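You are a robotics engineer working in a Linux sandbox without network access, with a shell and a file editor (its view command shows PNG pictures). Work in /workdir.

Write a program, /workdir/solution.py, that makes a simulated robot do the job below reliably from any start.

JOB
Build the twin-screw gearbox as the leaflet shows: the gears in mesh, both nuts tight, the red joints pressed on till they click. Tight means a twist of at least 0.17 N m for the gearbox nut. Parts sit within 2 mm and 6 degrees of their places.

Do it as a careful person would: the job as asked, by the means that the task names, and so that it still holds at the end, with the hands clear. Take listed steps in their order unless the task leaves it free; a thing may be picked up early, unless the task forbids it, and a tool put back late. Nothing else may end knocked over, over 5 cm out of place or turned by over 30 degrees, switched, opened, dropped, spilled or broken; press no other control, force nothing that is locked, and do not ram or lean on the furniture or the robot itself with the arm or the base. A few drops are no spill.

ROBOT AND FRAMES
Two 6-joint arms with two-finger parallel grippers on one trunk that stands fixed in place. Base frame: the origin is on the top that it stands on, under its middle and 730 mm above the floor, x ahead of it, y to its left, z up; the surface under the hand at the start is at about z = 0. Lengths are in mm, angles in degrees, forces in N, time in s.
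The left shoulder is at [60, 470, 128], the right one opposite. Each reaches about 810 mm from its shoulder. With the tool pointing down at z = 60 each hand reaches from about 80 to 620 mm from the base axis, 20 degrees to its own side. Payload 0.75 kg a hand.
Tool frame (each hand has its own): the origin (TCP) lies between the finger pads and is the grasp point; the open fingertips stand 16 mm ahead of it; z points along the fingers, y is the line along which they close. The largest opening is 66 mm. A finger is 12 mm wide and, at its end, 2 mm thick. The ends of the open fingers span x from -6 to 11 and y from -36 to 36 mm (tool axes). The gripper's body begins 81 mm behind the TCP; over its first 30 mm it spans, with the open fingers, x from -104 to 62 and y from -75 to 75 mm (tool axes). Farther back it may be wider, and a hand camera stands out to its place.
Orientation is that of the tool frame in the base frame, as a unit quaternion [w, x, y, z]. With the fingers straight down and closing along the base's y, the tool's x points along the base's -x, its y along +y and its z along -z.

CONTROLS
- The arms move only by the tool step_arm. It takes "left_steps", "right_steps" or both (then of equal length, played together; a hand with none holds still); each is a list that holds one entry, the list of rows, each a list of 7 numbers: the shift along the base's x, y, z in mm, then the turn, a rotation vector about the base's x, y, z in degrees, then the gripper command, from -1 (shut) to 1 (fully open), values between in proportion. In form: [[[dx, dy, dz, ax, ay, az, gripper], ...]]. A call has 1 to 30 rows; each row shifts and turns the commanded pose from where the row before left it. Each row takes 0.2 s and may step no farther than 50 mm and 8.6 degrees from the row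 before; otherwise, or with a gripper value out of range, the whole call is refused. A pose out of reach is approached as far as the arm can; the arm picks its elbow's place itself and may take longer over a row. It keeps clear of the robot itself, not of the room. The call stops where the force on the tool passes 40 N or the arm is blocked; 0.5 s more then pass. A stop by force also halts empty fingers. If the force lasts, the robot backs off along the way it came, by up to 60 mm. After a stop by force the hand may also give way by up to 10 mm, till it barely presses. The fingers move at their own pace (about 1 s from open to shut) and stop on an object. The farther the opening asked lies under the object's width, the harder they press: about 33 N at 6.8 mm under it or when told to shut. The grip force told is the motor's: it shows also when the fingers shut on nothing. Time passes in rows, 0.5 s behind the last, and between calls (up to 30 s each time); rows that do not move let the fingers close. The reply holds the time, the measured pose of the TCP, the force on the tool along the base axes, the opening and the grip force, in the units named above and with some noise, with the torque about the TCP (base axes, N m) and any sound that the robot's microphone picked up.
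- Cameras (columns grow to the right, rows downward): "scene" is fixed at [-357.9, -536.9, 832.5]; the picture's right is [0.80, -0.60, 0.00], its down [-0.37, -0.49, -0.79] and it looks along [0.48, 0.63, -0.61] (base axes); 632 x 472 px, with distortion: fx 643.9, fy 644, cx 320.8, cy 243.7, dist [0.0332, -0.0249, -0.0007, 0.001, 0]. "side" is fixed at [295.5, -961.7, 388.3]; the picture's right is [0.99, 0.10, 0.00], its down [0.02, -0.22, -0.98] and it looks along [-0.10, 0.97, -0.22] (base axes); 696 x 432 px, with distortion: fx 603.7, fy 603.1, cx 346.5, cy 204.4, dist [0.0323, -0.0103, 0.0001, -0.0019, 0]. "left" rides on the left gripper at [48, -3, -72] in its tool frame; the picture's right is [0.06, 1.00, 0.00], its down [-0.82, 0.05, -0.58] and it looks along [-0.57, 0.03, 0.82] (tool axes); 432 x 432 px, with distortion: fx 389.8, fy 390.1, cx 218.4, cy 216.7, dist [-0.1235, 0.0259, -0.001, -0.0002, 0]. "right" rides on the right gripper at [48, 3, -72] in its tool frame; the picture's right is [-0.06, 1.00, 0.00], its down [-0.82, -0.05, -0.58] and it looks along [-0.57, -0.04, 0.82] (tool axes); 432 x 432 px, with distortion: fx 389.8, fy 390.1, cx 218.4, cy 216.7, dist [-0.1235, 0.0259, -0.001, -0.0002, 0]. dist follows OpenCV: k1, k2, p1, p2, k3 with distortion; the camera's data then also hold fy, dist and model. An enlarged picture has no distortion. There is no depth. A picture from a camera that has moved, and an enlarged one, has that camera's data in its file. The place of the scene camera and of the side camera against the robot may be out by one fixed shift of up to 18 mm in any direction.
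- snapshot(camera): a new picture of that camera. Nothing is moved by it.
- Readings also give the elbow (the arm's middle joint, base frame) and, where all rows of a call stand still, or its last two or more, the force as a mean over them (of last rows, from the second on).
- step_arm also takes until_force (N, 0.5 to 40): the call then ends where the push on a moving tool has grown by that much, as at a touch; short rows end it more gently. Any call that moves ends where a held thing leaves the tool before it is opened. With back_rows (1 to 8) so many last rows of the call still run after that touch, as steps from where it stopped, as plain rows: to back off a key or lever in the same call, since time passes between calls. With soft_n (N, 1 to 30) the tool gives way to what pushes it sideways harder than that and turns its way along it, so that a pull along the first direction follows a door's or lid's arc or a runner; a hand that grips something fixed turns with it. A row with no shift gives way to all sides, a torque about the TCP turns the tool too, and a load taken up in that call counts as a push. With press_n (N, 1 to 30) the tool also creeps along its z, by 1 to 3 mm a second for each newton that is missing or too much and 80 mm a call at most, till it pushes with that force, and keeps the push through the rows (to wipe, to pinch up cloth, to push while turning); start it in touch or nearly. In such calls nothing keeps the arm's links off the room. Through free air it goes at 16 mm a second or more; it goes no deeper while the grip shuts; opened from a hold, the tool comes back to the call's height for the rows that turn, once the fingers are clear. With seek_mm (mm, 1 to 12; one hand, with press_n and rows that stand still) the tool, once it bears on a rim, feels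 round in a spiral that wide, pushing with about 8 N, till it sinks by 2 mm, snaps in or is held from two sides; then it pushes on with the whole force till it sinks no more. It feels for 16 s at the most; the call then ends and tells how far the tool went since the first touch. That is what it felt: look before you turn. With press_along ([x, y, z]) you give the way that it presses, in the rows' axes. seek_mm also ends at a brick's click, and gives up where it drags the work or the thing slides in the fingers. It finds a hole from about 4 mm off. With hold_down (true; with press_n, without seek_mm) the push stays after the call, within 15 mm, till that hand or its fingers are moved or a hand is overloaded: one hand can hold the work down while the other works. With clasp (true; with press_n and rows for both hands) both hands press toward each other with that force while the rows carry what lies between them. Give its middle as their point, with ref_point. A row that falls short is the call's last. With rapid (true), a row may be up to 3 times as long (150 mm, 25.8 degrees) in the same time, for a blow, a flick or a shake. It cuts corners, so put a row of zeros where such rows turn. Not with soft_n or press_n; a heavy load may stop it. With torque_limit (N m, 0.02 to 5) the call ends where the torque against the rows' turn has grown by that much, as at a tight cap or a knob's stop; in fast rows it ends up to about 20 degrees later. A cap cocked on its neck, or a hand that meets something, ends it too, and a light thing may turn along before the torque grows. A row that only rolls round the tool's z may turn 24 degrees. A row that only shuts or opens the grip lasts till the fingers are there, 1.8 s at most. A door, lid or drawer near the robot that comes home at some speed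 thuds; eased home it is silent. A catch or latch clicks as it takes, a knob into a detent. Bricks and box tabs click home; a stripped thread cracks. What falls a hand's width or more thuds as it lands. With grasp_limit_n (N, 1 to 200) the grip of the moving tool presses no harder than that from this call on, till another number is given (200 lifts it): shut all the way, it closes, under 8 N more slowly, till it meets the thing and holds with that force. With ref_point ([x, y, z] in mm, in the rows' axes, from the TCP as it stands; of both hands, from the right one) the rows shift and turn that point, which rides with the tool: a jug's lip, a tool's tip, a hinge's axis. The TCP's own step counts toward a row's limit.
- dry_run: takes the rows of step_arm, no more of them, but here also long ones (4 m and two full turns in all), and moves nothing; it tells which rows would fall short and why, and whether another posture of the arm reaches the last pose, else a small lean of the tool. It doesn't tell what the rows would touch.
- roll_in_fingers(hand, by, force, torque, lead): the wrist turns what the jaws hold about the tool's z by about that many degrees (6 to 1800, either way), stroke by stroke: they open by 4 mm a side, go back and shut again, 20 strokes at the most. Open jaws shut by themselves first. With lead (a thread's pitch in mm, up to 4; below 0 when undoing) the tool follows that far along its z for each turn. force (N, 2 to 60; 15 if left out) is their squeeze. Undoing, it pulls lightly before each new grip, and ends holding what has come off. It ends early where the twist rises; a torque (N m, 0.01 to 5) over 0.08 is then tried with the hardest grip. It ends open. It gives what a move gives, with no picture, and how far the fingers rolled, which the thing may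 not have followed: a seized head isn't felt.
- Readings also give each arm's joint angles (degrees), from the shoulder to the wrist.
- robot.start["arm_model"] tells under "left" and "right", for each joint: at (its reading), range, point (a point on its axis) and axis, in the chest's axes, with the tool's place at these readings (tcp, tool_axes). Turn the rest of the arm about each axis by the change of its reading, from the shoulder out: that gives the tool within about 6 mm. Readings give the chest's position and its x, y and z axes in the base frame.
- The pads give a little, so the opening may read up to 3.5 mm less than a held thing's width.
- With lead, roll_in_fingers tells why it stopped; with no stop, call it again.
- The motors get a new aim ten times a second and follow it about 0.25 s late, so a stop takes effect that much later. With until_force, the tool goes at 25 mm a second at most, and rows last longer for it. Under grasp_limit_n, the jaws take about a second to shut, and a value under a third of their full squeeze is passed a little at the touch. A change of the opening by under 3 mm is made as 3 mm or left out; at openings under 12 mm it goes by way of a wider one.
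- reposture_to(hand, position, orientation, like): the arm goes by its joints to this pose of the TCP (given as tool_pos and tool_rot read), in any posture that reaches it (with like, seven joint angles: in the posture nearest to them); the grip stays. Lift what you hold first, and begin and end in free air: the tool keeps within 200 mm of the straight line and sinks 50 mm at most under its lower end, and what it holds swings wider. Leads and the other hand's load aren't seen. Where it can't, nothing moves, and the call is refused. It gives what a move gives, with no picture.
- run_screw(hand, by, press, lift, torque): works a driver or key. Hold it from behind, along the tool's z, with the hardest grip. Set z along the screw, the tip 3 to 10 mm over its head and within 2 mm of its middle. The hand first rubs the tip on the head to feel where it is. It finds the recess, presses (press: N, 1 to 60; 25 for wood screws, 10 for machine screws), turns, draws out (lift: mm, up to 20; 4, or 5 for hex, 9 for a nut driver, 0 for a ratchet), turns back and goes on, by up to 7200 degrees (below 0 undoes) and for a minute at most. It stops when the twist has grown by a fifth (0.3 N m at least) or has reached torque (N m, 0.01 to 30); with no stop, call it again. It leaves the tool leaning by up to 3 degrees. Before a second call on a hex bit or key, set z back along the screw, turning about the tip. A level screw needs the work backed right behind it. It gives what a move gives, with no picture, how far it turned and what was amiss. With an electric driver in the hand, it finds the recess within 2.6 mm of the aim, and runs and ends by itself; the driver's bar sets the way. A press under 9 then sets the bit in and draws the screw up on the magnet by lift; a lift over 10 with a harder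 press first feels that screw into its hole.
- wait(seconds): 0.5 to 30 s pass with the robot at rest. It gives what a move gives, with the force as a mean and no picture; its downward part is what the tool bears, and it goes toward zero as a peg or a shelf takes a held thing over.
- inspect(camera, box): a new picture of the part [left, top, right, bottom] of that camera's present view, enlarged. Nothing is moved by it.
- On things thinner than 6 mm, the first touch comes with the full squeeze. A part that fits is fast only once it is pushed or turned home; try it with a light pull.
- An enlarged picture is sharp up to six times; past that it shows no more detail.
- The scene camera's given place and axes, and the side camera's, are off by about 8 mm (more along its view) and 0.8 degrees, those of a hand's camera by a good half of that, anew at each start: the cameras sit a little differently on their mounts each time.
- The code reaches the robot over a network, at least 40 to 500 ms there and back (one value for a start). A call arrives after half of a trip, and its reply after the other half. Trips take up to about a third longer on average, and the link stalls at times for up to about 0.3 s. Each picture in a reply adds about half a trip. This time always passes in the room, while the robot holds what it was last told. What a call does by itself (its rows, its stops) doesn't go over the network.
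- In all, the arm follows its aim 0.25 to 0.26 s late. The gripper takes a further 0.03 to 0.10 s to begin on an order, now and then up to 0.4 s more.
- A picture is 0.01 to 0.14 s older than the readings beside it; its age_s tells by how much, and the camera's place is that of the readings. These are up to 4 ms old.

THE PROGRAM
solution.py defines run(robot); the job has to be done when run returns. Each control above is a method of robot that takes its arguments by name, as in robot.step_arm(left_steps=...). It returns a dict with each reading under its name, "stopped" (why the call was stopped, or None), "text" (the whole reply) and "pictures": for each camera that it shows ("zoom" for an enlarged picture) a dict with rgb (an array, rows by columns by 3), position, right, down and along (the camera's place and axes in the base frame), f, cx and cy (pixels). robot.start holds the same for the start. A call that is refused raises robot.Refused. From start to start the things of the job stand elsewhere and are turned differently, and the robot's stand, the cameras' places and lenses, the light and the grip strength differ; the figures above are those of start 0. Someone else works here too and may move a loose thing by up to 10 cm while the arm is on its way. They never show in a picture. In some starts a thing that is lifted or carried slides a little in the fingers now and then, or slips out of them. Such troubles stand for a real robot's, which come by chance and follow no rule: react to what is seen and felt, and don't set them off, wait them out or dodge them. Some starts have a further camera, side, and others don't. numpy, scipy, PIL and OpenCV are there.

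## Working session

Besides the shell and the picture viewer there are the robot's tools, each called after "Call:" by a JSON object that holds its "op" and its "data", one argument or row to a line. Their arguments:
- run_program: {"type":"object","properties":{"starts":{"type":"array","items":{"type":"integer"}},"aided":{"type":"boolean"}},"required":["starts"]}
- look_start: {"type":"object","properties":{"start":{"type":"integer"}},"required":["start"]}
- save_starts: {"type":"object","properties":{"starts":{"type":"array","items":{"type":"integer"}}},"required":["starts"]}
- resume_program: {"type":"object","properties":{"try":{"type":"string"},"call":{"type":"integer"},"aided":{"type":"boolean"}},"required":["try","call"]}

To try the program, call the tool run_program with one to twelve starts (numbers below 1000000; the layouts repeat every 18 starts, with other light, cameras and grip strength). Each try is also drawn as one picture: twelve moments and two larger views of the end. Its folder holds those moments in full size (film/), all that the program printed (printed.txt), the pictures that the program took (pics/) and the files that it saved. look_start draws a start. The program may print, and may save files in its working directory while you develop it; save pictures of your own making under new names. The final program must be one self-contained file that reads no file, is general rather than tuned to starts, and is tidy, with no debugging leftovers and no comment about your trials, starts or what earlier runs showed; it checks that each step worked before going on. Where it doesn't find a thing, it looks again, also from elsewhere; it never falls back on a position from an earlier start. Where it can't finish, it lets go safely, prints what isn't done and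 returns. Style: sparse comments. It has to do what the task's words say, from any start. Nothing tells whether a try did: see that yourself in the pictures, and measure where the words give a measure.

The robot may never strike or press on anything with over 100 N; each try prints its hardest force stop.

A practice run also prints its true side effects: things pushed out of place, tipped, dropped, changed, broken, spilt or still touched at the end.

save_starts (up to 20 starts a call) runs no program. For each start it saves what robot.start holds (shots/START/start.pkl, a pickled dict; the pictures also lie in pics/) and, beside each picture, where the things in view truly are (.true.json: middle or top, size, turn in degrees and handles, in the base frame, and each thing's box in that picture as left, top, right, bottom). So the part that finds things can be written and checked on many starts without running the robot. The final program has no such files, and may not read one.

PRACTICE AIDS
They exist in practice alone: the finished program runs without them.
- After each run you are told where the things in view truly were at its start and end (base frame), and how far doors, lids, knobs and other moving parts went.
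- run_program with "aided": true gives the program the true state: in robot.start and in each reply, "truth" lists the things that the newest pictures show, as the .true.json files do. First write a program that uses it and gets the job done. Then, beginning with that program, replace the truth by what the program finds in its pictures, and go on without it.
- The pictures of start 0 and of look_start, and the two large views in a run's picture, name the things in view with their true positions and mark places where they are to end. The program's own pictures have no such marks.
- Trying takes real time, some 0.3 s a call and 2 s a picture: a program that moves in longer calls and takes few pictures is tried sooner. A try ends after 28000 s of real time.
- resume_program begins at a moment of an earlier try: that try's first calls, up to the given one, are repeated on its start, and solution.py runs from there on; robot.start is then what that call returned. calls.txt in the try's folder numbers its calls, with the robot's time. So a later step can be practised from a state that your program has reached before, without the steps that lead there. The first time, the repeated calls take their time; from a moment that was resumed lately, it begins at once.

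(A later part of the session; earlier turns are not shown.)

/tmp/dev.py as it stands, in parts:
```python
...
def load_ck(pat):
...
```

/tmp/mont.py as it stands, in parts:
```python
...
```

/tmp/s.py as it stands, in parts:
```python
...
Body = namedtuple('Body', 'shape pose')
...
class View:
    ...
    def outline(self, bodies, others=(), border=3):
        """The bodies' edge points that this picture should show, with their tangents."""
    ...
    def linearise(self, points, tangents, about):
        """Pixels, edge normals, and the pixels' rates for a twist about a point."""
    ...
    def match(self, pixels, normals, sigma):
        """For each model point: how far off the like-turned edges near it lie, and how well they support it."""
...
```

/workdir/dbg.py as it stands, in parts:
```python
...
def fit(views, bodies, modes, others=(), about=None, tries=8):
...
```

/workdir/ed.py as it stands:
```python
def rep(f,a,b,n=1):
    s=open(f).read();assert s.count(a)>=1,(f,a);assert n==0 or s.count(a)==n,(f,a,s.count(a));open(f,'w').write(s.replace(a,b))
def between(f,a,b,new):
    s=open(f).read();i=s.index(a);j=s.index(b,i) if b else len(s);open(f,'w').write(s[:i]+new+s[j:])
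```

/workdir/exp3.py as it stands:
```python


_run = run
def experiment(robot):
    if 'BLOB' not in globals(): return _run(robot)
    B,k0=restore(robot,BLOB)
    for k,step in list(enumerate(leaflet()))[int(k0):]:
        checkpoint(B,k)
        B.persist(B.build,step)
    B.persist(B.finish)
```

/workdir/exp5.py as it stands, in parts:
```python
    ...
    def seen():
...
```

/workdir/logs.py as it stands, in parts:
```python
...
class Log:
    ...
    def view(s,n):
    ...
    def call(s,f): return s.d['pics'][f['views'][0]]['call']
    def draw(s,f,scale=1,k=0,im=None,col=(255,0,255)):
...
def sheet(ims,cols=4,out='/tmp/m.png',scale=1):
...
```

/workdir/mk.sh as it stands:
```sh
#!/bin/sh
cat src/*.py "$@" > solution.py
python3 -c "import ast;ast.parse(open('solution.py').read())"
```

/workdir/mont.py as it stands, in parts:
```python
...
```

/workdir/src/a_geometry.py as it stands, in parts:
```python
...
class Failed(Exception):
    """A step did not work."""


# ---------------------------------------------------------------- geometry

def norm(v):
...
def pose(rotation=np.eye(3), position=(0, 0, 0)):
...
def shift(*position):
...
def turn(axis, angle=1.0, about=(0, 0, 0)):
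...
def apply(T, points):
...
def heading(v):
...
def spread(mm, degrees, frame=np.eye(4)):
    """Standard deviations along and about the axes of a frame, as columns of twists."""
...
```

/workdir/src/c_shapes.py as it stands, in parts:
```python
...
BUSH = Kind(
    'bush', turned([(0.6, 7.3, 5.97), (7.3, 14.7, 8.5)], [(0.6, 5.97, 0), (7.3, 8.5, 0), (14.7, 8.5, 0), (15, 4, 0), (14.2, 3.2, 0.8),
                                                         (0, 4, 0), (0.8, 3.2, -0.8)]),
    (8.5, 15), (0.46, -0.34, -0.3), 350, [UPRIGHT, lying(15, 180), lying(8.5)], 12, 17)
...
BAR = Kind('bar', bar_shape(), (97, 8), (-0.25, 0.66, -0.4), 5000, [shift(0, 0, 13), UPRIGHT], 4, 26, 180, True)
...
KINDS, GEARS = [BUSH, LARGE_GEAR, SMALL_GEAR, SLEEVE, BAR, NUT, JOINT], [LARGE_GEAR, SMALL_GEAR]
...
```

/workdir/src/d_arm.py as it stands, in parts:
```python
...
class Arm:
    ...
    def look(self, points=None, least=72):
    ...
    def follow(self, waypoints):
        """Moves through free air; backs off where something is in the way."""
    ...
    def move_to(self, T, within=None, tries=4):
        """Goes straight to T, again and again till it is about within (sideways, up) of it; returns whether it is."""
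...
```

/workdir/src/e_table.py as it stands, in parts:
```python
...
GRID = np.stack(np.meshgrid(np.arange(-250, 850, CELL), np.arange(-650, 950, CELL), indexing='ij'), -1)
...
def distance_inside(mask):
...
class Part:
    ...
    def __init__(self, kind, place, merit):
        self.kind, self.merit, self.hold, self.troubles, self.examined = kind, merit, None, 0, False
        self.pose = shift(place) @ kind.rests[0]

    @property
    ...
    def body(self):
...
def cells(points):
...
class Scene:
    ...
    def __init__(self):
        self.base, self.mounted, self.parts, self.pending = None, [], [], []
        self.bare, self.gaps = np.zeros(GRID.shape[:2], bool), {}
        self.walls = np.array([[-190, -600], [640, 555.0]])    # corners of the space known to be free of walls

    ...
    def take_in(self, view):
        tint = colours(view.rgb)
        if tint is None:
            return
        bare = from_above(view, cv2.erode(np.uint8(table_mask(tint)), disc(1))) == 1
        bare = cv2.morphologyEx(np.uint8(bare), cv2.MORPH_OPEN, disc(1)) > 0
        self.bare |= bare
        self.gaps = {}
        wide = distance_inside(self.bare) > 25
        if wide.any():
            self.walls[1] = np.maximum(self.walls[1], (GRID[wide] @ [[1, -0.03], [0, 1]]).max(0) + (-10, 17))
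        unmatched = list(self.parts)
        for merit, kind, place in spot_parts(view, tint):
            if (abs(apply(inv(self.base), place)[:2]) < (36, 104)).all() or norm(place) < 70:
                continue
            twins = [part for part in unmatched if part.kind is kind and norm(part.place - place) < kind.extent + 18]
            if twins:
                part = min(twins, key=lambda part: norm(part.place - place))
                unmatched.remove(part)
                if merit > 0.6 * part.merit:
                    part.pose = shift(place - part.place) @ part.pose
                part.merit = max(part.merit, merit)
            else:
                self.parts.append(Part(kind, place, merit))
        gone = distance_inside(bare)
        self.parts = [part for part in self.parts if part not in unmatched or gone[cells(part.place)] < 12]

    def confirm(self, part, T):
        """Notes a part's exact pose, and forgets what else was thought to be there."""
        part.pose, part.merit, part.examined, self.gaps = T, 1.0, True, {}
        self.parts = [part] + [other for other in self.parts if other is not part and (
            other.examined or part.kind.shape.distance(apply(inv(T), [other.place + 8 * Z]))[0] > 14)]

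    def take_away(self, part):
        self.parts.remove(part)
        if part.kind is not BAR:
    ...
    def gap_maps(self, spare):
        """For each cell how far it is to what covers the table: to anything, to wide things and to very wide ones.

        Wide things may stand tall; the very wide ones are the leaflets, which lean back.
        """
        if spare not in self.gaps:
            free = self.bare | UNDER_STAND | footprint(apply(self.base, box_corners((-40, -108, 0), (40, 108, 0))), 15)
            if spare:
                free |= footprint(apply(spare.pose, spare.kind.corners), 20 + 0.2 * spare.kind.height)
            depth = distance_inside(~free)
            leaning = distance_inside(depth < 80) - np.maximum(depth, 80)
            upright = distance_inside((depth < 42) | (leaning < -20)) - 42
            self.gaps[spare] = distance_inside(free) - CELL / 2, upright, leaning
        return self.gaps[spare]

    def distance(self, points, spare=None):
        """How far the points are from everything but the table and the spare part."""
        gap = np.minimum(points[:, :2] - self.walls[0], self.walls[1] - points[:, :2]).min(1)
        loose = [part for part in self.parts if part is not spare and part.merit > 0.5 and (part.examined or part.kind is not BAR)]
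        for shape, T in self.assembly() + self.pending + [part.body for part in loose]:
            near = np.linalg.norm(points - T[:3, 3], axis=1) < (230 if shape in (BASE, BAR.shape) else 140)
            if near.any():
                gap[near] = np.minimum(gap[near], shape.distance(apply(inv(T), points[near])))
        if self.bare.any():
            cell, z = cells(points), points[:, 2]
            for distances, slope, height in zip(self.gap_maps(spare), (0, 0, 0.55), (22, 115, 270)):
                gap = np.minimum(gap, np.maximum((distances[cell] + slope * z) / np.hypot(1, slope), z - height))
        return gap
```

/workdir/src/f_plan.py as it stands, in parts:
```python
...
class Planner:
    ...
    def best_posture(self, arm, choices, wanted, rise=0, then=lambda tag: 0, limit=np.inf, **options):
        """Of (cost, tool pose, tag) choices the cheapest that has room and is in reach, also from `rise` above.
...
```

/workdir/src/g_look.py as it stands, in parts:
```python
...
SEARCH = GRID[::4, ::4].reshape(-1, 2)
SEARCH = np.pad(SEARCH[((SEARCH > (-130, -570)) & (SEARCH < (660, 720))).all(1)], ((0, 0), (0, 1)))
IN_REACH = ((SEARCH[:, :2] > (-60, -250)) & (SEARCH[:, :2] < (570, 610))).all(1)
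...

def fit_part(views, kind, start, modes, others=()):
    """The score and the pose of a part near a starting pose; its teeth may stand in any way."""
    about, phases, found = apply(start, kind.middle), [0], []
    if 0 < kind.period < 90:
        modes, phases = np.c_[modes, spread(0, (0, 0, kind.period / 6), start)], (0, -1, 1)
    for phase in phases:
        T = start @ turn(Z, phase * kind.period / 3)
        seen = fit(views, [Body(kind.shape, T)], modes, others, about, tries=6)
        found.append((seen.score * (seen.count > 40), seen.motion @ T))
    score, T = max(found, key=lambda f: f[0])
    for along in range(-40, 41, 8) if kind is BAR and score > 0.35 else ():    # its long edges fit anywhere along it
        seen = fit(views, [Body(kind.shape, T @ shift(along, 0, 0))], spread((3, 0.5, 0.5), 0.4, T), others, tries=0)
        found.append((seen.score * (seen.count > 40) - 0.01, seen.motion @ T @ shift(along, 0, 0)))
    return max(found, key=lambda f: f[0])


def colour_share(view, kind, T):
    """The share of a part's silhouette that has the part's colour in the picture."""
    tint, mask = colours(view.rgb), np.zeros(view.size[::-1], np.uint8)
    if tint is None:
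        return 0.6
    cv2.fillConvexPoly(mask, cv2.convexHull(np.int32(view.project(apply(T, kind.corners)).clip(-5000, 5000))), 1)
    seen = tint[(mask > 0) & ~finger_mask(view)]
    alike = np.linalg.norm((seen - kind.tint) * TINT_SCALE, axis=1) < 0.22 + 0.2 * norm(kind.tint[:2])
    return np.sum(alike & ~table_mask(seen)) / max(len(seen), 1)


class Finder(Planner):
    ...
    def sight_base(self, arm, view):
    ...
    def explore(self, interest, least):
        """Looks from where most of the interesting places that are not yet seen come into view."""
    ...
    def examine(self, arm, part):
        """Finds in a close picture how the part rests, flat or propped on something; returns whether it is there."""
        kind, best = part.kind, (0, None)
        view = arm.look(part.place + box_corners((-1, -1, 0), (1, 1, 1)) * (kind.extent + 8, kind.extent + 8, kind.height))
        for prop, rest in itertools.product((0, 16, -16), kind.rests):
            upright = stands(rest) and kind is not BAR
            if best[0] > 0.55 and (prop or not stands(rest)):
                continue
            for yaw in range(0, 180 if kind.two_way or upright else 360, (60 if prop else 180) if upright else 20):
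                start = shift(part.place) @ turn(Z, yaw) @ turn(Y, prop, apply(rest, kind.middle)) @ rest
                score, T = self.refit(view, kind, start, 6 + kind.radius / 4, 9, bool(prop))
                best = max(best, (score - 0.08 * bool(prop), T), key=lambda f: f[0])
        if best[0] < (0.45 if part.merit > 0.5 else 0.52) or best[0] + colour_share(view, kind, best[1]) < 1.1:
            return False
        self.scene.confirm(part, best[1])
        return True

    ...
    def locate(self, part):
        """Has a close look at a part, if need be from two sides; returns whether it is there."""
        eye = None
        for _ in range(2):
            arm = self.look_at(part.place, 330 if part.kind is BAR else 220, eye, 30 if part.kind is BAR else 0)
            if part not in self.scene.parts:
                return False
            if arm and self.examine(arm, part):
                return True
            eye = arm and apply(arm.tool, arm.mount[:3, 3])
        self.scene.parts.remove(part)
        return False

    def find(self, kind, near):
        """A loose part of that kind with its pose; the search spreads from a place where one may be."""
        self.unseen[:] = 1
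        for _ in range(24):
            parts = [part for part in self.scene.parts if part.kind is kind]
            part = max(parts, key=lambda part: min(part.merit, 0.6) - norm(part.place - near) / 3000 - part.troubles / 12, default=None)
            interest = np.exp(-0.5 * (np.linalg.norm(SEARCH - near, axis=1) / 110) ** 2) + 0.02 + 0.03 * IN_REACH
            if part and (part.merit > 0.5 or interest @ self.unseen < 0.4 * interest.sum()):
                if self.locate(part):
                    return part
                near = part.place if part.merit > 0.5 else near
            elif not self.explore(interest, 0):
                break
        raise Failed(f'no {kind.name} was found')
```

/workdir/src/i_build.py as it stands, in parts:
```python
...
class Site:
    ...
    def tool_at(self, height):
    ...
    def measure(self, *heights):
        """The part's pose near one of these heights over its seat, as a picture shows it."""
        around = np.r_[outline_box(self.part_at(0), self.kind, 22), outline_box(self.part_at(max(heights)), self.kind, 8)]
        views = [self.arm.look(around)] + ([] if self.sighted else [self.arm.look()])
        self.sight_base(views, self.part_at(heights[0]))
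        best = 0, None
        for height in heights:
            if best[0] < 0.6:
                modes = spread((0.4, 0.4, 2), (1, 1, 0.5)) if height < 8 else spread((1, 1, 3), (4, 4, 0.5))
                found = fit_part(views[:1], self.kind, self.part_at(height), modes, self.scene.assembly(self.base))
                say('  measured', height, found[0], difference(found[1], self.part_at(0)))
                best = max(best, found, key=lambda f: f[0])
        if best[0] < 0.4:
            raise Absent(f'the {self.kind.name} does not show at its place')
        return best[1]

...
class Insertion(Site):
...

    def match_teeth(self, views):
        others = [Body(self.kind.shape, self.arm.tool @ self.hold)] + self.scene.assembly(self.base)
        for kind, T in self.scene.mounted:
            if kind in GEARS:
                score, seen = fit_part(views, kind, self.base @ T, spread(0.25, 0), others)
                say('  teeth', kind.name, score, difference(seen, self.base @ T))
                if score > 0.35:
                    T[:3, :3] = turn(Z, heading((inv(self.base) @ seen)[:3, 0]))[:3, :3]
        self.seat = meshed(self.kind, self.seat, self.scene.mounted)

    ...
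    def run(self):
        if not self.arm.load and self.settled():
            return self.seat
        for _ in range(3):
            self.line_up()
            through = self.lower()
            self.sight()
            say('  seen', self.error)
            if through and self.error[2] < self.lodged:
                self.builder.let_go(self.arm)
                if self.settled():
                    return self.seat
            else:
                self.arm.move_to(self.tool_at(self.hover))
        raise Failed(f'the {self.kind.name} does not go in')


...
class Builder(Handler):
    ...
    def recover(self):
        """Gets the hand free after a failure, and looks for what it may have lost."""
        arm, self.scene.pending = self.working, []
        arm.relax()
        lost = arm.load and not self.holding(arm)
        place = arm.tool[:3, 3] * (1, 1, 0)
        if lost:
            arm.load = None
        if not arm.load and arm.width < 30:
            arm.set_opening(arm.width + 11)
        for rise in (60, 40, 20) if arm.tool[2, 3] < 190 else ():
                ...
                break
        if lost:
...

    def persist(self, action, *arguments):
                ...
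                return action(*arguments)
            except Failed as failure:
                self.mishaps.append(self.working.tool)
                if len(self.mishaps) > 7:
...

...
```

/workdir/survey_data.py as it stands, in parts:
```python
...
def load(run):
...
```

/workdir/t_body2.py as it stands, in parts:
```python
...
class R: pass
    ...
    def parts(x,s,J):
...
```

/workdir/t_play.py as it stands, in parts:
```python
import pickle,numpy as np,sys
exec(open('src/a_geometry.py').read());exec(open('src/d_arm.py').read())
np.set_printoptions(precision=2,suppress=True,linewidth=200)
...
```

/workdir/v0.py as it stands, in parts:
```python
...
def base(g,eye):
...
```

```bash
cd /workdir && cat > /tmp/t_v.py <<'E'
import sys; sys.path.insert(0,'/workdir')
from logs import *
ims=[]
for a in sys.argv[1:]:
    run,calls=a.split(':');L=Log(run)
    for c in map(int,calls.split(',')):
        fs=[f for f in L.fits if L.call(f)==c]
        ims.append(L.draw(max(fs,key=lambda f:f['score']*(f['count']>40))))
sheet(ims,4,scale=.8)
E
python3 /tmp/t_v.py 029_start26:194,207,220,249,304 024_start2:536 023_start2:184 028_start33:137
```

```text
(no output)
```

View /tmp/m.png

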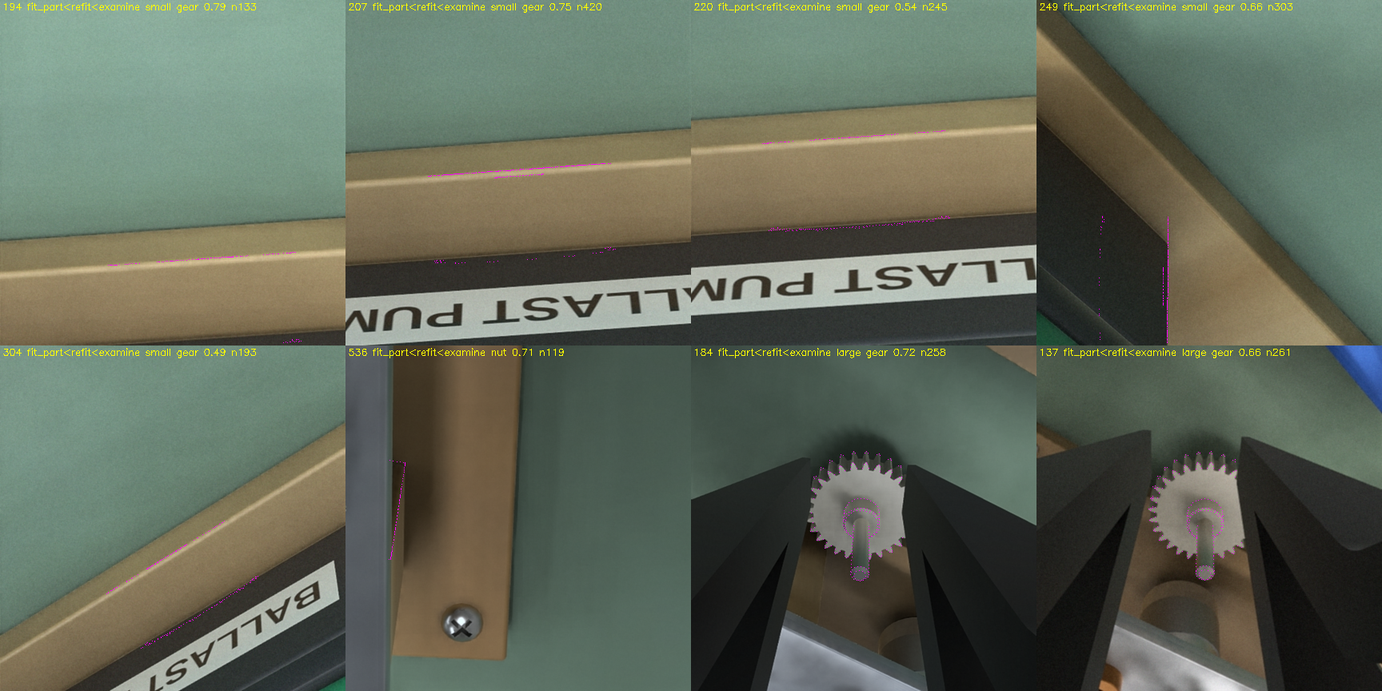

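```bash
cd /workdir && cat > /tmp/t_ex5.py <<'E'
import sys,time; sys.path.insert(0,'/workdir')
from logs import *
KN={k.name:k for k in KINDS}
def ratio(view, body):
    pixels, normals, _ = view.linearise(*view.outline([body]), body.pose[:3, 3])
    support = view.match(pixels, normals, 1.0)[1]
    low, high = np.linalg.eigvalsh((normals.T * support) @ normals)
    return low/(high+1e-9), low
R={}
for d in sorted(glob.glob('/workdir/runs/02[2-9]_*')):
    run=d.split('/')[-1]
    if not os.path.exists(d+'/log.pkl'): continue
    L=Log(run);seen={}
    for f in L.fits:
        if 'examine' in f['who']: seen.setdefault(f['views'][0],[]).append(f)
    for n,fs in seen.items():
        old=max(fs,key=lambda f:f['score']*(f['count']>40));v=L.view(n);kind=KN[old['start'][0][0]];T=old['bodies'][0][1]
        if old['score']>.45 and old['count']>40: R.setdefault(kind.name,[]).append((*ratio(v,Body(kind.shape,T)),old['score'],colour_share(v,kind,T),old['count'],run,L.call(old)))
F=lambda x:'ratio%.3f low%.1f sc%.2f col%.2f n%d %s %d'%x
for k,r in R.items():
    print('==',k,len(r))
    r=sorted(r);m=sum(x[0]<.06 for x in r)
    for x in r[max(0,m-3):m+4]: print('  ',F(x))
E
time python3 /tmp/t_ex5.py
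```

```text
== bush 227
   ratio0.729 low94.5 sc0.62 col0.97 n332 023_start6 53
   ratio0.765 low99.6 sc0.63 col0.97 n334 025_start6 53
   ratio0.823 low136.1 sc0.78 col0.98 n373 025_start7 71
   ratio0.844 low146.8 sc0.70 col0.91 n429 025_start17 654
== large gear 102
   ratio0.443 low42.3 sc0.52 col0.67 n234 028_start22 134
   ratio0.538 low75.4 sc0.55 col0.61 n350 028_start22 146
   ratio0.553 low76.5 sc0.55 col0.60 n353 028_start22 173
   ratio0.606 low92.2 sc0.58 col0.58 n384 028_start22 140
== small gear 109
   ratio0.003 low0.4 sc0.66 col1.00 n201 029_start26 282
   ratio0.003 low0.5 sc0.58 col0.00 n302 029_start26 260
   ratio0.003 low0.4 sc0.67 col1.00 n201 029_start26 292
   ratio0.620 low129.5 sc0.63 col0.69 n478 023_start3 155
   ratio0.671 low98.3 sc0.61 col0.77 n360 028_start27 167
   ratio0.773 low148.8 sc0.60 col0.83 n502 023_start2 252
   ratio0.817 low159.0 sc0.64 col0.83 n505 028_start35 157
== sleeve 98
   ratio0.641 low74.5 sc0.74 col0.94 n241 029_start34 199
   ratio0.650 low71.2 sc0.74 col0.90 n232 023_start11 246
   ratio0.663 low76.6 sc0.79 col0.91 n236 028_start27 219
   ratio0.663 low65.4 sc0.65 col0.92 n237 029_start39 240
== bar 69
   ratio0.024 low3.5 sc0.77 col0.88 n187 028_start25 261
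   ratio0.039 low4.5 sc0.85 col0.91 n135 028_start27 270
   ratio0.042 low4.3 sc0.66 col0.93 n134 023_start4 254
   ratio0.069 low13.3 sc0.63 col0.88 n310 029_start40 271
   ratio0.077 low12.7 sc0.87 col0.91 n196 023_start11 309
   ratio0.082 low11.0 sc0.87 col0.91 n163 023_start12 279
   ratio0.090 low15.9 sc0.90 col0.64 n208 027_start9 277
== nut 119
   ratio0.024 low2.5 sc0.71 col0.86 n119 024_start2 536
   ratio0.031 low4.0 sc0.53 col0.08 n248 027_start9 657
   ratio0.037 low4.8 sc0.52 col0.12 n254 027_start9 524
   ratio0.688 low103.0 sc0.89 col0.80 n278 022_start16 280
   ratio0.693 low108.0 sc0.88 col0.79 n291 023_start7 301
   ratio0.703 low102.9 sc0.85 col0.81 n290 029_start31 297
   ratio0.704 low109.6 sc0.88 col0.80 n294 029_start29 436
== joint 117
   ratio0.215 low37.6 sc0.77 col0.64 n261 022_start16 638
   ratio0.360 low74.3 sc0.58 col0.86 n423 029_start40 672
   ratio0.360 low74.4 sc0.59 col0.87 n418 025_start14 660
   ratio0.383 low68.7 sc0.65 col0.84 n352 022_start0 687
real	0m50.941s
user	0m48.197s
sys	0m1.936s
```

```bash
cd /workdir && python3 /tmp/t_v.py 029_start40:271 023_start4:254 028_start25:261 028_start27:270 022_start16:251 023_start11:309 023_start12:279 027_start9:277
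```

```text
(no output)
```

View /tmp/m.png

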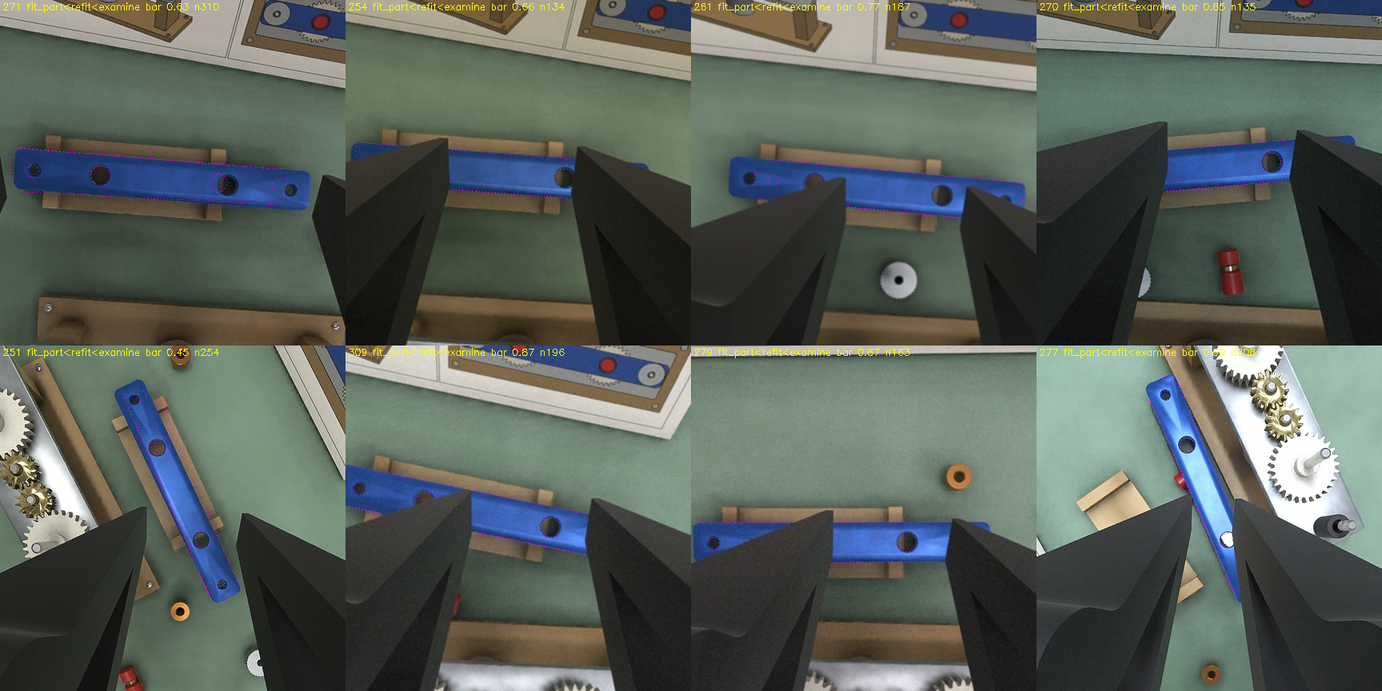

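```bash
cd /workdir && cat > /tmp/t_b2.py <<'E'
import sys,time; sys.path.insert(0,'/workdir')
from logs import *
L=Log('029_start40');fs=[f for f in L.fits if L.call(f)==271];v=L.view(fs[0]['views'][0])
for f in fs[:60]:
    if f['modes'].shape[1]==6 and abs(f['modes'][0,0])>5:
        S,T=f['start'][0][1],f['bodies'][0][1];print('%.2f'%f['score'],f['count'],S[:3,3],round(heading(S[:3,0])),'->',T[:3,3],round(heading(T[:3,0]),1),T[:3,2])
pk=[f for f in L.fits if 272<=L.call(f)<=275 and f['bodies'][0][0]=='bar'];f=max(pk,key=lambda f:f['score']);T=f['bodies'][0][1];print('pick',L.call(f),f['score'],T[:3,3],heading(T[:3,0]),T[:3,2])
for z in (13,20,30,40):
  best=max((fit_part([v],BAR,shift(x,y,z)@turn(Z,heading(T[:3,0])),spread((5,5,3),(2.5,2.5,3))) for x in T[0,3]+np.array([-15,0,15]) for y in T[1,3]+np.array([-15,0,15])),key=lambda f:f[0])
  print(z,best[0],best[1][:3,3],heading(best[1][:3,0]),best[1][:3,2])
print(v.camera[:3,3],v.camera[:3,2])
E
python3 /tmp/t_b2.py; sed -n 165,186p runs/029_start40/say.txt | cut -c1-200
```

```text
0.13 274 [451.67  73.97  13.  ] 0 -> [495.12  32.97  13.19] -6.6 [0.01 0.01 1.  ]
0.05 219 [451.67  73.97  13.  ] 20 -> [479.63 -16.7   12.87] 21.9 [0.02 0.   1.  ]
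0.14 250 [451.67  73.97  13.  ] 40 -> [543.17  57.5   13.07] 66.5 [0.01 0.01 1.  ]
0.36 326 [451.67  73.97  13.  ] 60 -> [457.85  79.11  13.56] 86.7 [-0.03  0.    1.  ]
0.37 326 [451.67  73.97  13.  ] 80 -> [457.85  79.14  13.57] 86.8 [-0.03  0.    1.  ]
0.37 326 [451.67  73.97  13.  ] 100 -> [457.85  79.16  13.58] 86.8 [-0.03  0.01  1.  ]
0.17 326 [451.67  73.97  13.  ] 120 -> [451.63  78.92  13.64] 95.2 [-0. -0.  1.]
0.10 325 [451.67  73.97  13.  ] 140 -> [473.83  83.23  12.95] 116.7 [-0.  0.  1.]
0.14 147 [451.67  73.97  13.  ] 160 -> [535.82  58.11  13.04] 168.1 [-0.  0.  1.]
0.10 224 [451.67  73.97   0.  ] 0 -> [528.5   24.38   0.23] -0.0 [-0.    0.03  1.  ]
0.07 214 [451.67  73.97   0.  ] 20 -> [408.55 164.28  -0.09] 13.7 [0. 0. 1.]
0.14 250 [451.67  73.97   0.  ] 40 -> [544.33  46.76   0.02] 66.9 [0.   0.01 1.  ]
0.37 310 [451.67  73.97   0.  ] 60 -> [458.09  75.37   0.39] 86.8 [-0.02  0.03  1.  ]
0.37 310 [451.67  73.97   0.  ] 80 -> [458.09  75.38   0.39] 86.8 [-0.02  0.03  1.  ]
pick 273 0.5228301253474844 [456.86  82.02   5.09] 91.17545160934658 [-0.07 -0.22  0.97]
13 0.9043677622014633 [454.47  78.72  13.84] 89.17126944917158 [-0.02 -0.02  1.  ]
20 0.9041836050187407 [454.47  78.73  14.04] 89.17005704100534 [-0.02 -0.01  1.  ]
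30 0.8684175262146668 [454.44  78.68  15.18] 89.12947919828864 [-0.03 -0.    1.  ]
40 0.5776718273063619 [453.74  70.73  41.59] 89.12932325706156 [-0.02  0.    1.  ]
[434.5  82.8 330.2] [-0.09 -0.04 -1.  ]
[259]   base 0.64 312 [-0.34  0.31 -0.24  0.02 -0.12  0.  ]
[259]   seen [ 0.25  0.08 -0.72  2.95  0.58  0.25]
[263]   base 0.65 464 [-0.15  0.15 -0.11 -0.15 -0.01  0.16]
[263]   measured 0 0.71 [-0.18  0.17 -0.03 -0.4   0.09 -0.  ]
[271] bar [455.72  81.49   0.  ] [-0.1  -0.31  0.94] left direct 4.13 1.46 lean 10.0 [ 48.88  48.87  43.46 -13.53  89.03 -41.49]
[273]  pick 0.52 [ 0.73 -0.69  0.06 -5.81  1.73  0.57]
[275]  at [ 0.13  0.33  0.28 -0.14 -0.1   0.14]
[278]  hold [-3.26 -0.01 -7.95 -0.3   0.27  0.3 ] 25.3
[278]  insert 2.71 [ 55.02  22.55  73.7    2.86  74.62 -36.84]
[280]   hold [-0.05  0.01  0.    0.02 -0.05 -0.02]
[280]   base 0.0 0 [0. 0. 0. 0. 0. 0.]
[280] FAILED the base does not show
[282]  insert 4.66 [ 59.84  37.09  49.55  -9.13 100.95 148.32]
[285]   hold [ 0.04 -0.01  0.    0.16  0.11 -0.06]
[285]   base 0.0 0 [0. 0. 0. 0. 0. 0.]
[285] FAILED the base does not show
[287]  put down at [450. 110.   0.] [0. 0. 1.] 1.16
[292]  down [ 5.26 -3.79 12.91 -1.51 -1.06  0.1 ] [-2.1  3.2 23.3]
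[299] bar [454.   105.88   0.  ] [-0.01 -0.02  1.  ] left direct 6.13 0.0 lean 0.0 [ 43.23  42.44  59.07  -3.58  77.47 -16.47]
[301]  pick 0.92 [ 0.34  1.35  0.6  -0.54 -0.85 -0.02]
[303]  at [ 0.5  -0.6   0.24 -0.07 -0.09  0.03]
[306]  hold [-0.65  0.01 -0.38 -0.23  0.14 -0.01] 25.3
```

```bash
cd /workdir && cat > /tmp/e1.py <<'E'
import sys; sys.path.insert(0,'/workdir')
from ed import *
g='src/g_look.py'
between(g,'def fit_part(','def colour_share(','''def best_of(matches):
    return max(matches, key=lambda match: match[0])


def fit_part(views, kind, start, modes, others=()):
    """The score and the pose of a part near a starting pose; its teeth may stand in any way."""
    def attempt(T, modes, tries, penalty=0.0):
        seen = fit(views, [Body(kind.shape, T)], modes, others, apply(T, kind.middle), tries)
        return seen.score * (seen.count > 40) - penalty, seen.motion @ T

    phases = [0]
    if 0 < kind.period < 90:
        modes, phases = np.c_[modes, spread(0, (0, 0, kind.period / 6), start)], (0, -1, 1)
    score, T = best_of(attempt(start @ turn(Z, phase * kind.period / 3), modes, 6) for phase in phases)
    if kind is BAR and score > 0.3:    # its long edges are easily taken for each other, and fit anywhere along it
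        score, T = best_of([(score, T), attempt(T, spread((3, 3, 1), (1, 1, 2), T), 8, 0.03)])
        slides = [attempt(T @ shift(along, 0, 0), spread((3, 0.5, 0.5), 0.4, T), 0, 0.01) for along in range(-40, 41, 8)]
        score, T = best_of([(score, T), *slides])
    return score, T


def pinned(view, body):
    """Whether edges of more than one direction bear out a body's pose."""
    pixels, normals, _ = view.linearise(*view.outline([body]), body.pose[:3, 3])
    weakest, strongest = np.linalg.eigvalsh((normals.T * view.match(pixels, normals, 1.0)[1]) @ normals)
    return weakest > 0.12 * strongest


''')
rep(g,'''                best = max(best, (score - 0.08 * bool(prop), T), key=lambda f: f[0])
''','''                score -= 0.08 * bool(prop)
                if score > best[0] and (kind is BAR or pinned(view, Body(kind.shape, T))):
                    best = score, T
''')
rep(g,'''        self.scene.parts.remove(part)
        return False
''','''        self.scene.miss(part)
        return False
''')
between(g,'    def find(self, kind, near):',None,'''    def find(self, kind, near):
        """A loose part of that kind with its pose; the search spreads from the places where one may be."""
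        def promise(part):
            return min(part.merit, 0.6) - norm(part.place - near) / 3000 - part.troubles / 12 - part.misses / 2

        self.unseen[:] = 1
        for _ in range(24):
            part = max((part for part in self.scene.parts if part.kind is kind), key=promise, default=None)
            away = np.min([np.linalg.norm(SEARCH - place, axis=1) for place in self.scene.vanished[kind] or [near]], 0)
            interest = np.exp(-0.5 * (away / 110) ** 2) + 0.02 + 0.03 * IN_REACH
            if part and (part.likely or interest @ self.unseen < 0.4 ** (1 + part.misses) * interest.sum()):
                if self.locate(part):
                    return part
            elif not self.explore(interest, 0):
                break
        raise Failed(f'no {kind.name} was found')


''')
e='src/e_table.py'
rep(e,'''        self.kind, self.merit, self.hold, self.troubles, self.examined = kind, merit, None, 0, False
        self.pose = shift(place) @ kind.rests[0]
''','''        self.kind, self.merit, self.examined = kind, merit, False
        self.pose, self.hold = shift(place) @ kind.rests[0], None
        self.misses, self.troubles = 0, 0    # how often a close look has not shown it, and how often a grasp has failed

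    @property
    def likely(self):
        return self.merit > 0.5 and not self.misses
''')
rep(e,'''        self.bare, self.gaps = np.zeros(GRID.shape[:2], bool), {}
''','''        self.vanished = {kind: [] for kind in KINDS}    # places at which parts have gone missing
        self.bare, self.gaps = np.zeros(GRID.shape[:2], bool), {}
''')
rep(e,'''        gone = distance_inside(bare)
        self.parts = [part for part in self.parts if part not in unmatched or gone[cells(part.place)] < 12]
''','''        gone = distance_inside(bare)
        for part in unmatched:
            if gone[cells(part.place)] >= 12:
                self.miss(part)
                self.parts.remove(part)

    def miss(self, part):
        if part.merit >= 0.7 and not part.misses:
            self.vanished[part.kind].append(part.place)
        part.misses, part.examined = part.misses + 1, False
''')
rep(e,"part.pose, part.merit, part.examined, self.gaps = T, 1.0, True, {}","part.pose, part.merit, part.misses, part.examined, self.gaps = T, 1.0, 0, True, {}")
rep(e,"            if spare:\n","            if spare in self.parts:\n")
rep(e,"part is not spare and part.merit > 0.5 and","part is not spare and part.likely and")
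i='src/i_build.py'
rep(i,'''        if lost:
            arm.load = None
''','''        if lost:
            self.scene.vanished[arm.load.kind].append(place)
            arm.load = None
''')
rep(i,'''    def match_teeth(self, views):''','''    def peek(self):
        """Sights the base from one side, since from above the held bar hides it."""
        arm = self.arm
        sides = [(0, shift(side * 30 * self.base[:3, 0]) @ self.tool_at(self.hover), None) for side in (-1, 1)]
        best = self.builder.best_posture(arm, sides, 20)
        if best:
            arm.follow([best.posture])
            self.sight_base([arm.look()], arm.tool @ self.hold)
            arm.move_to(self.tool_at(self.hover))

    def match_teeth(self, views):''')
rep(i,'''            return self.seat
        for _ in range(3):
''','''            return self.seat
        if self.kind is BAR and not self.sighted:
            self.peek()
        for _ in range(3):
''')
rep(i,"best = max(best, found, key=lambda f: f[0])","best = best_of([best, found])")
rep(i,"            except Failed as failure:\n                self.mishaps","            except FAILURES as failure:\n                self.mishaps")
rep(i,"    except Failed as failure:\n        print(","    except FAILURES as failure:\n        print(",2)
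rep('src/a_geometry.py','''    """A step did not work."""
''','''    """A step did not work."""


FAILURES = (Failed, ValueError, cv2.error)    # the latter two come of pictures that show too little to reckon with
''')
E
python3 /tmp/e1.py && ./mk.sh exp3.py dbg.py && python3 lint.py | grep -v "unused local" | head; time python3 /tmp/t_ex.py 029_start26 029_start40 029_start32 027_start9 2>&1 | tail -40
```

```text
undefined BLOB in experiment
unused globals ['finger_shape', 'os']
unused attrs ['__getattr__', 'persistent_id', 'persistent_load', 'reducer_override']
unknown attrs ['cost', 'lean', 'posture']
029_start26 229 small gear old 0.66 False d 11.0 a 65.9 [0. 0. 1.] 9.5s
029_start26 233 small gear old 0.57 False d 8.0 a 64.4 [0. 0. 1.] 16.6s
029_start26 246 small gear old 0.59 False d 12.3 a 61.5 [0. 0. 1.] 19.6s
029_start26 249 small gear old 0.66 False d 22.2 a 90.0 [0. 0. 1.] 11.8s
029_start26 260 small gear old 0.58 False d 17.4 a 90.0 [0. 0. 1.] 11.9s
029_start26 263 small gear old 0.69 False d 24.3 a 87.7 [0. 0. 1.] 12.8s
029_start26 271 small gear old 0.73 False d 18.6 a 64.6 [0. 0. 1.] 10.2s
029_start26 275 small gear old 0.53 False d 18.6 a 84.3 [0. 0. 1.] 16.0s
029_start26 278 small gear old 0.60 False d 12.1 a 66.9 [0. 0. 1.] 14.0s
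029_start26 282 small gear old 0.66 False d 6.0 a 67.1 [0. 0. 1.] 10.9s
029_start26 292 small gear old 0.67 False d 7.0 a 67.2 [0. 0. 1.] 6.7s
029_start26 304 small gear old 0.49 False d 12.4 a 64.5 [0. 0. 1.] 6.9s
029_start26 307 small gear old 0.72 False d 8.5 a 69.3 [0. 0. 1.] 6.1s
029_start40 271 bar old 0.63 True d 9.6 a 18.3 [-0.02 -0.01  1.  ] 2.6s
027_start9 487 nut old 0.36 True d 26.8 a 82.2 [ 0.35 -0.    0.94] 4.3s
027_start9 490 nut old 0.49 True d 20.4 a 69.8 [ 0.35 -0.01  0.94] 5.4s
027_start9 497 nut old 0.22 True d 3.2 a 21.1 [ 0.36 -0.    0.93] 4.4s
027_start9 500 nut old 0.53 True d 29.4 a 68.9 [ 0.35 -0.    0.94] 4.6s
027_start9 507 nut old 0.38 True d 25.7 a 82.9 [ 0.35 -0.    0.94] 4.6s
027_start9 510 nut old 0.47 True d 19.8 a 69.7 [ 0.35 -0.    0.94] 5.7s
027_start9 521 nut old 0.25 True d 11.3 a 81.9 [ 0.34 -0.    0.94] 4.5s
027_start9 524 nut old 0.52 True d 22.0 a 110.4 [ 0.34 -0.    0.94] 4.8s
027_start9 531 nut old 0.26 True d 10.9 a 82.6 [ 0.34 -0.    0.94] 4.5s
027_start9 534 nut old 0.52 True d 26.1 a 110.7 [ 0.34 -0.    0.94] 4.8s
027_start9 548 nut old 0.21 True d 7.2 a 97.8 [0.28 0.   0.96] 4.3s
027_start9 551 nut old 0.28 False d 28.8 a 92.2 [0. 0. 1.] 13.1s
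027_start9 554 nut old 0.37 True d 27.1 a 83.8 [ 0.28 -0.    0.96] 4.4s
027_start9 557 nut old 0.43 True d 12.9 a 73.8 [ 0.28 -0.01  0.96] 5.8s
027_start9 562 nut old 0.37 True d 27.6 a 83.8 [ 0.28 -0.    0.96] 4.6s
027_start9 565 nut old 0.43 True d 16.9 a 75.4 [ 0.28 -0.01  0.96] 5.8s
027_start9 590 nut old 0.35 True d 27.4 a 83.9 [ 0.28 -0.    0.96] 4.4s
027_start9 593 nut old 0.49 True d 14.3 a 74.4 [ 0.28 -0.01  0.96] 5.4s
027_start9 626 nut old 0.37 True d 27.7 a 84.0 [ 0.28 -0.    0.96] 4.6s
027_start9 629 nut old 0.54 True d 18.1 a 75.6 [ 0.28 -0.01  0.96] 5.9s
027_start9 636 nut old 0.27 True d 2.0 a 15.9 [ 0.28 -0.    0.96] 4.7s
027_start9 639 nut old 0.53 True d 27.0 a 73.5 [ 0.28 -0.01  0.96] 5.2s
027_start9 644 nut old 0.38 True d 28.1 a 83.4 [ 0.28 -0.    0.96] 4.9s
027_start9 647 nut old 0.46 True d 13.1 a 75.8 [ 0.28 -0.01  0.96] 5.9s
027_start9 654 nut old 0.25 True d 1.1 a 15.9 [ 0.28 -0.    0.96] 4.5s
027_start9 657 nut old 0.53 True d 22.4 a 106.4 [ 0.28 -0.01  0.96] 4.9s
real	6m58.628s
user	6m58.232s
sys	0m0.639s
```

```bash
cd /workdir && cat > /tmp/t_m.py <<'E'
import sys; sys.path.insert(0,'/workdir')
from dev import *
N={BUSH:4,BAR:1}
real,false=[],[]
for d in sorted(glob.glob('/workdir/runs/02[89]_*')):
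    B=load_ck(d.split('/')[-1]+'/ck_00.0*')
    for k in KINDS:
        m=sorted([p.merit for p in B.scene.parts if p.kind is k],reverse=True);n=N.get(k,2)
        real+=[(round(x,2),k.name) for x in (m+[0]*4)[:n]];false+=[(round(x,2),k.name) for x in m[n:]]
print(len(real),[(float(a),b) for a,b in sorted(real)[:32]]);print(len(false),[(float(a),b) for a,b in sorted(false)[::-1][:16]])
E
python3 /tmp/t_m.py
```

```text
360 [(0.0, 'large gear'), (0.0, 'large gear'), (0.0, 'large gear'), (0.2, 'large gear'), (0.25, 'bar'), (0.34, 'joint'), (0.37, 'bar'), (0.39, 'bar'), (0.4, 'bar'), (0.42, 'large gear'), (0.46, 'large gear'), (0.48, 'bar'), (0.55, 'bush'), (0.56, 'bush'), (0.57, 'large gear'), (0.6, 'joint'), (0.61, 'joint'), (0.63, 'joint'), (0.65, 'nut'), (0.67, 'bush'), (0.67, 'bush'), (0.67, 'bush'), (0.67, 'joint'), (0.69, 'nut'), (0.7, 'bush'), (0.71, 'bush'), (0.71, 'bush'), (0.72, 'bush'), (0.72, 'joint'), (0.72, 'joint'), (0.72, 'sleeve'), (0.73, 'joint')]
200 [(0.83, 'small gear'), (0.72, 'small gear'), (0.69, 'nut'), (0.61, 'nut'), (0.59, 'nut'), (0.58, 'small gear'), (0.58, 'small gear'), (0.57, 'nut'), (0.56, 'small gear'), (0.56, 'small gear'), (0.54, 'small gear'), (0.54, 'nut'), (0.53, 'small gear'), (0.53, 'nut'), (0.53, 'nut'), (0.48, 'small gear')]
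```

```bash
cd /workdir && python3 - <<'E'
from ed import *
rep('src/e_table.py',"        if part.merit >= 0.7 and not part.misses:\n","        if part.likely:\n")
E
./mk.sh exp3.py dbg.py
```

```text
(no output)
```

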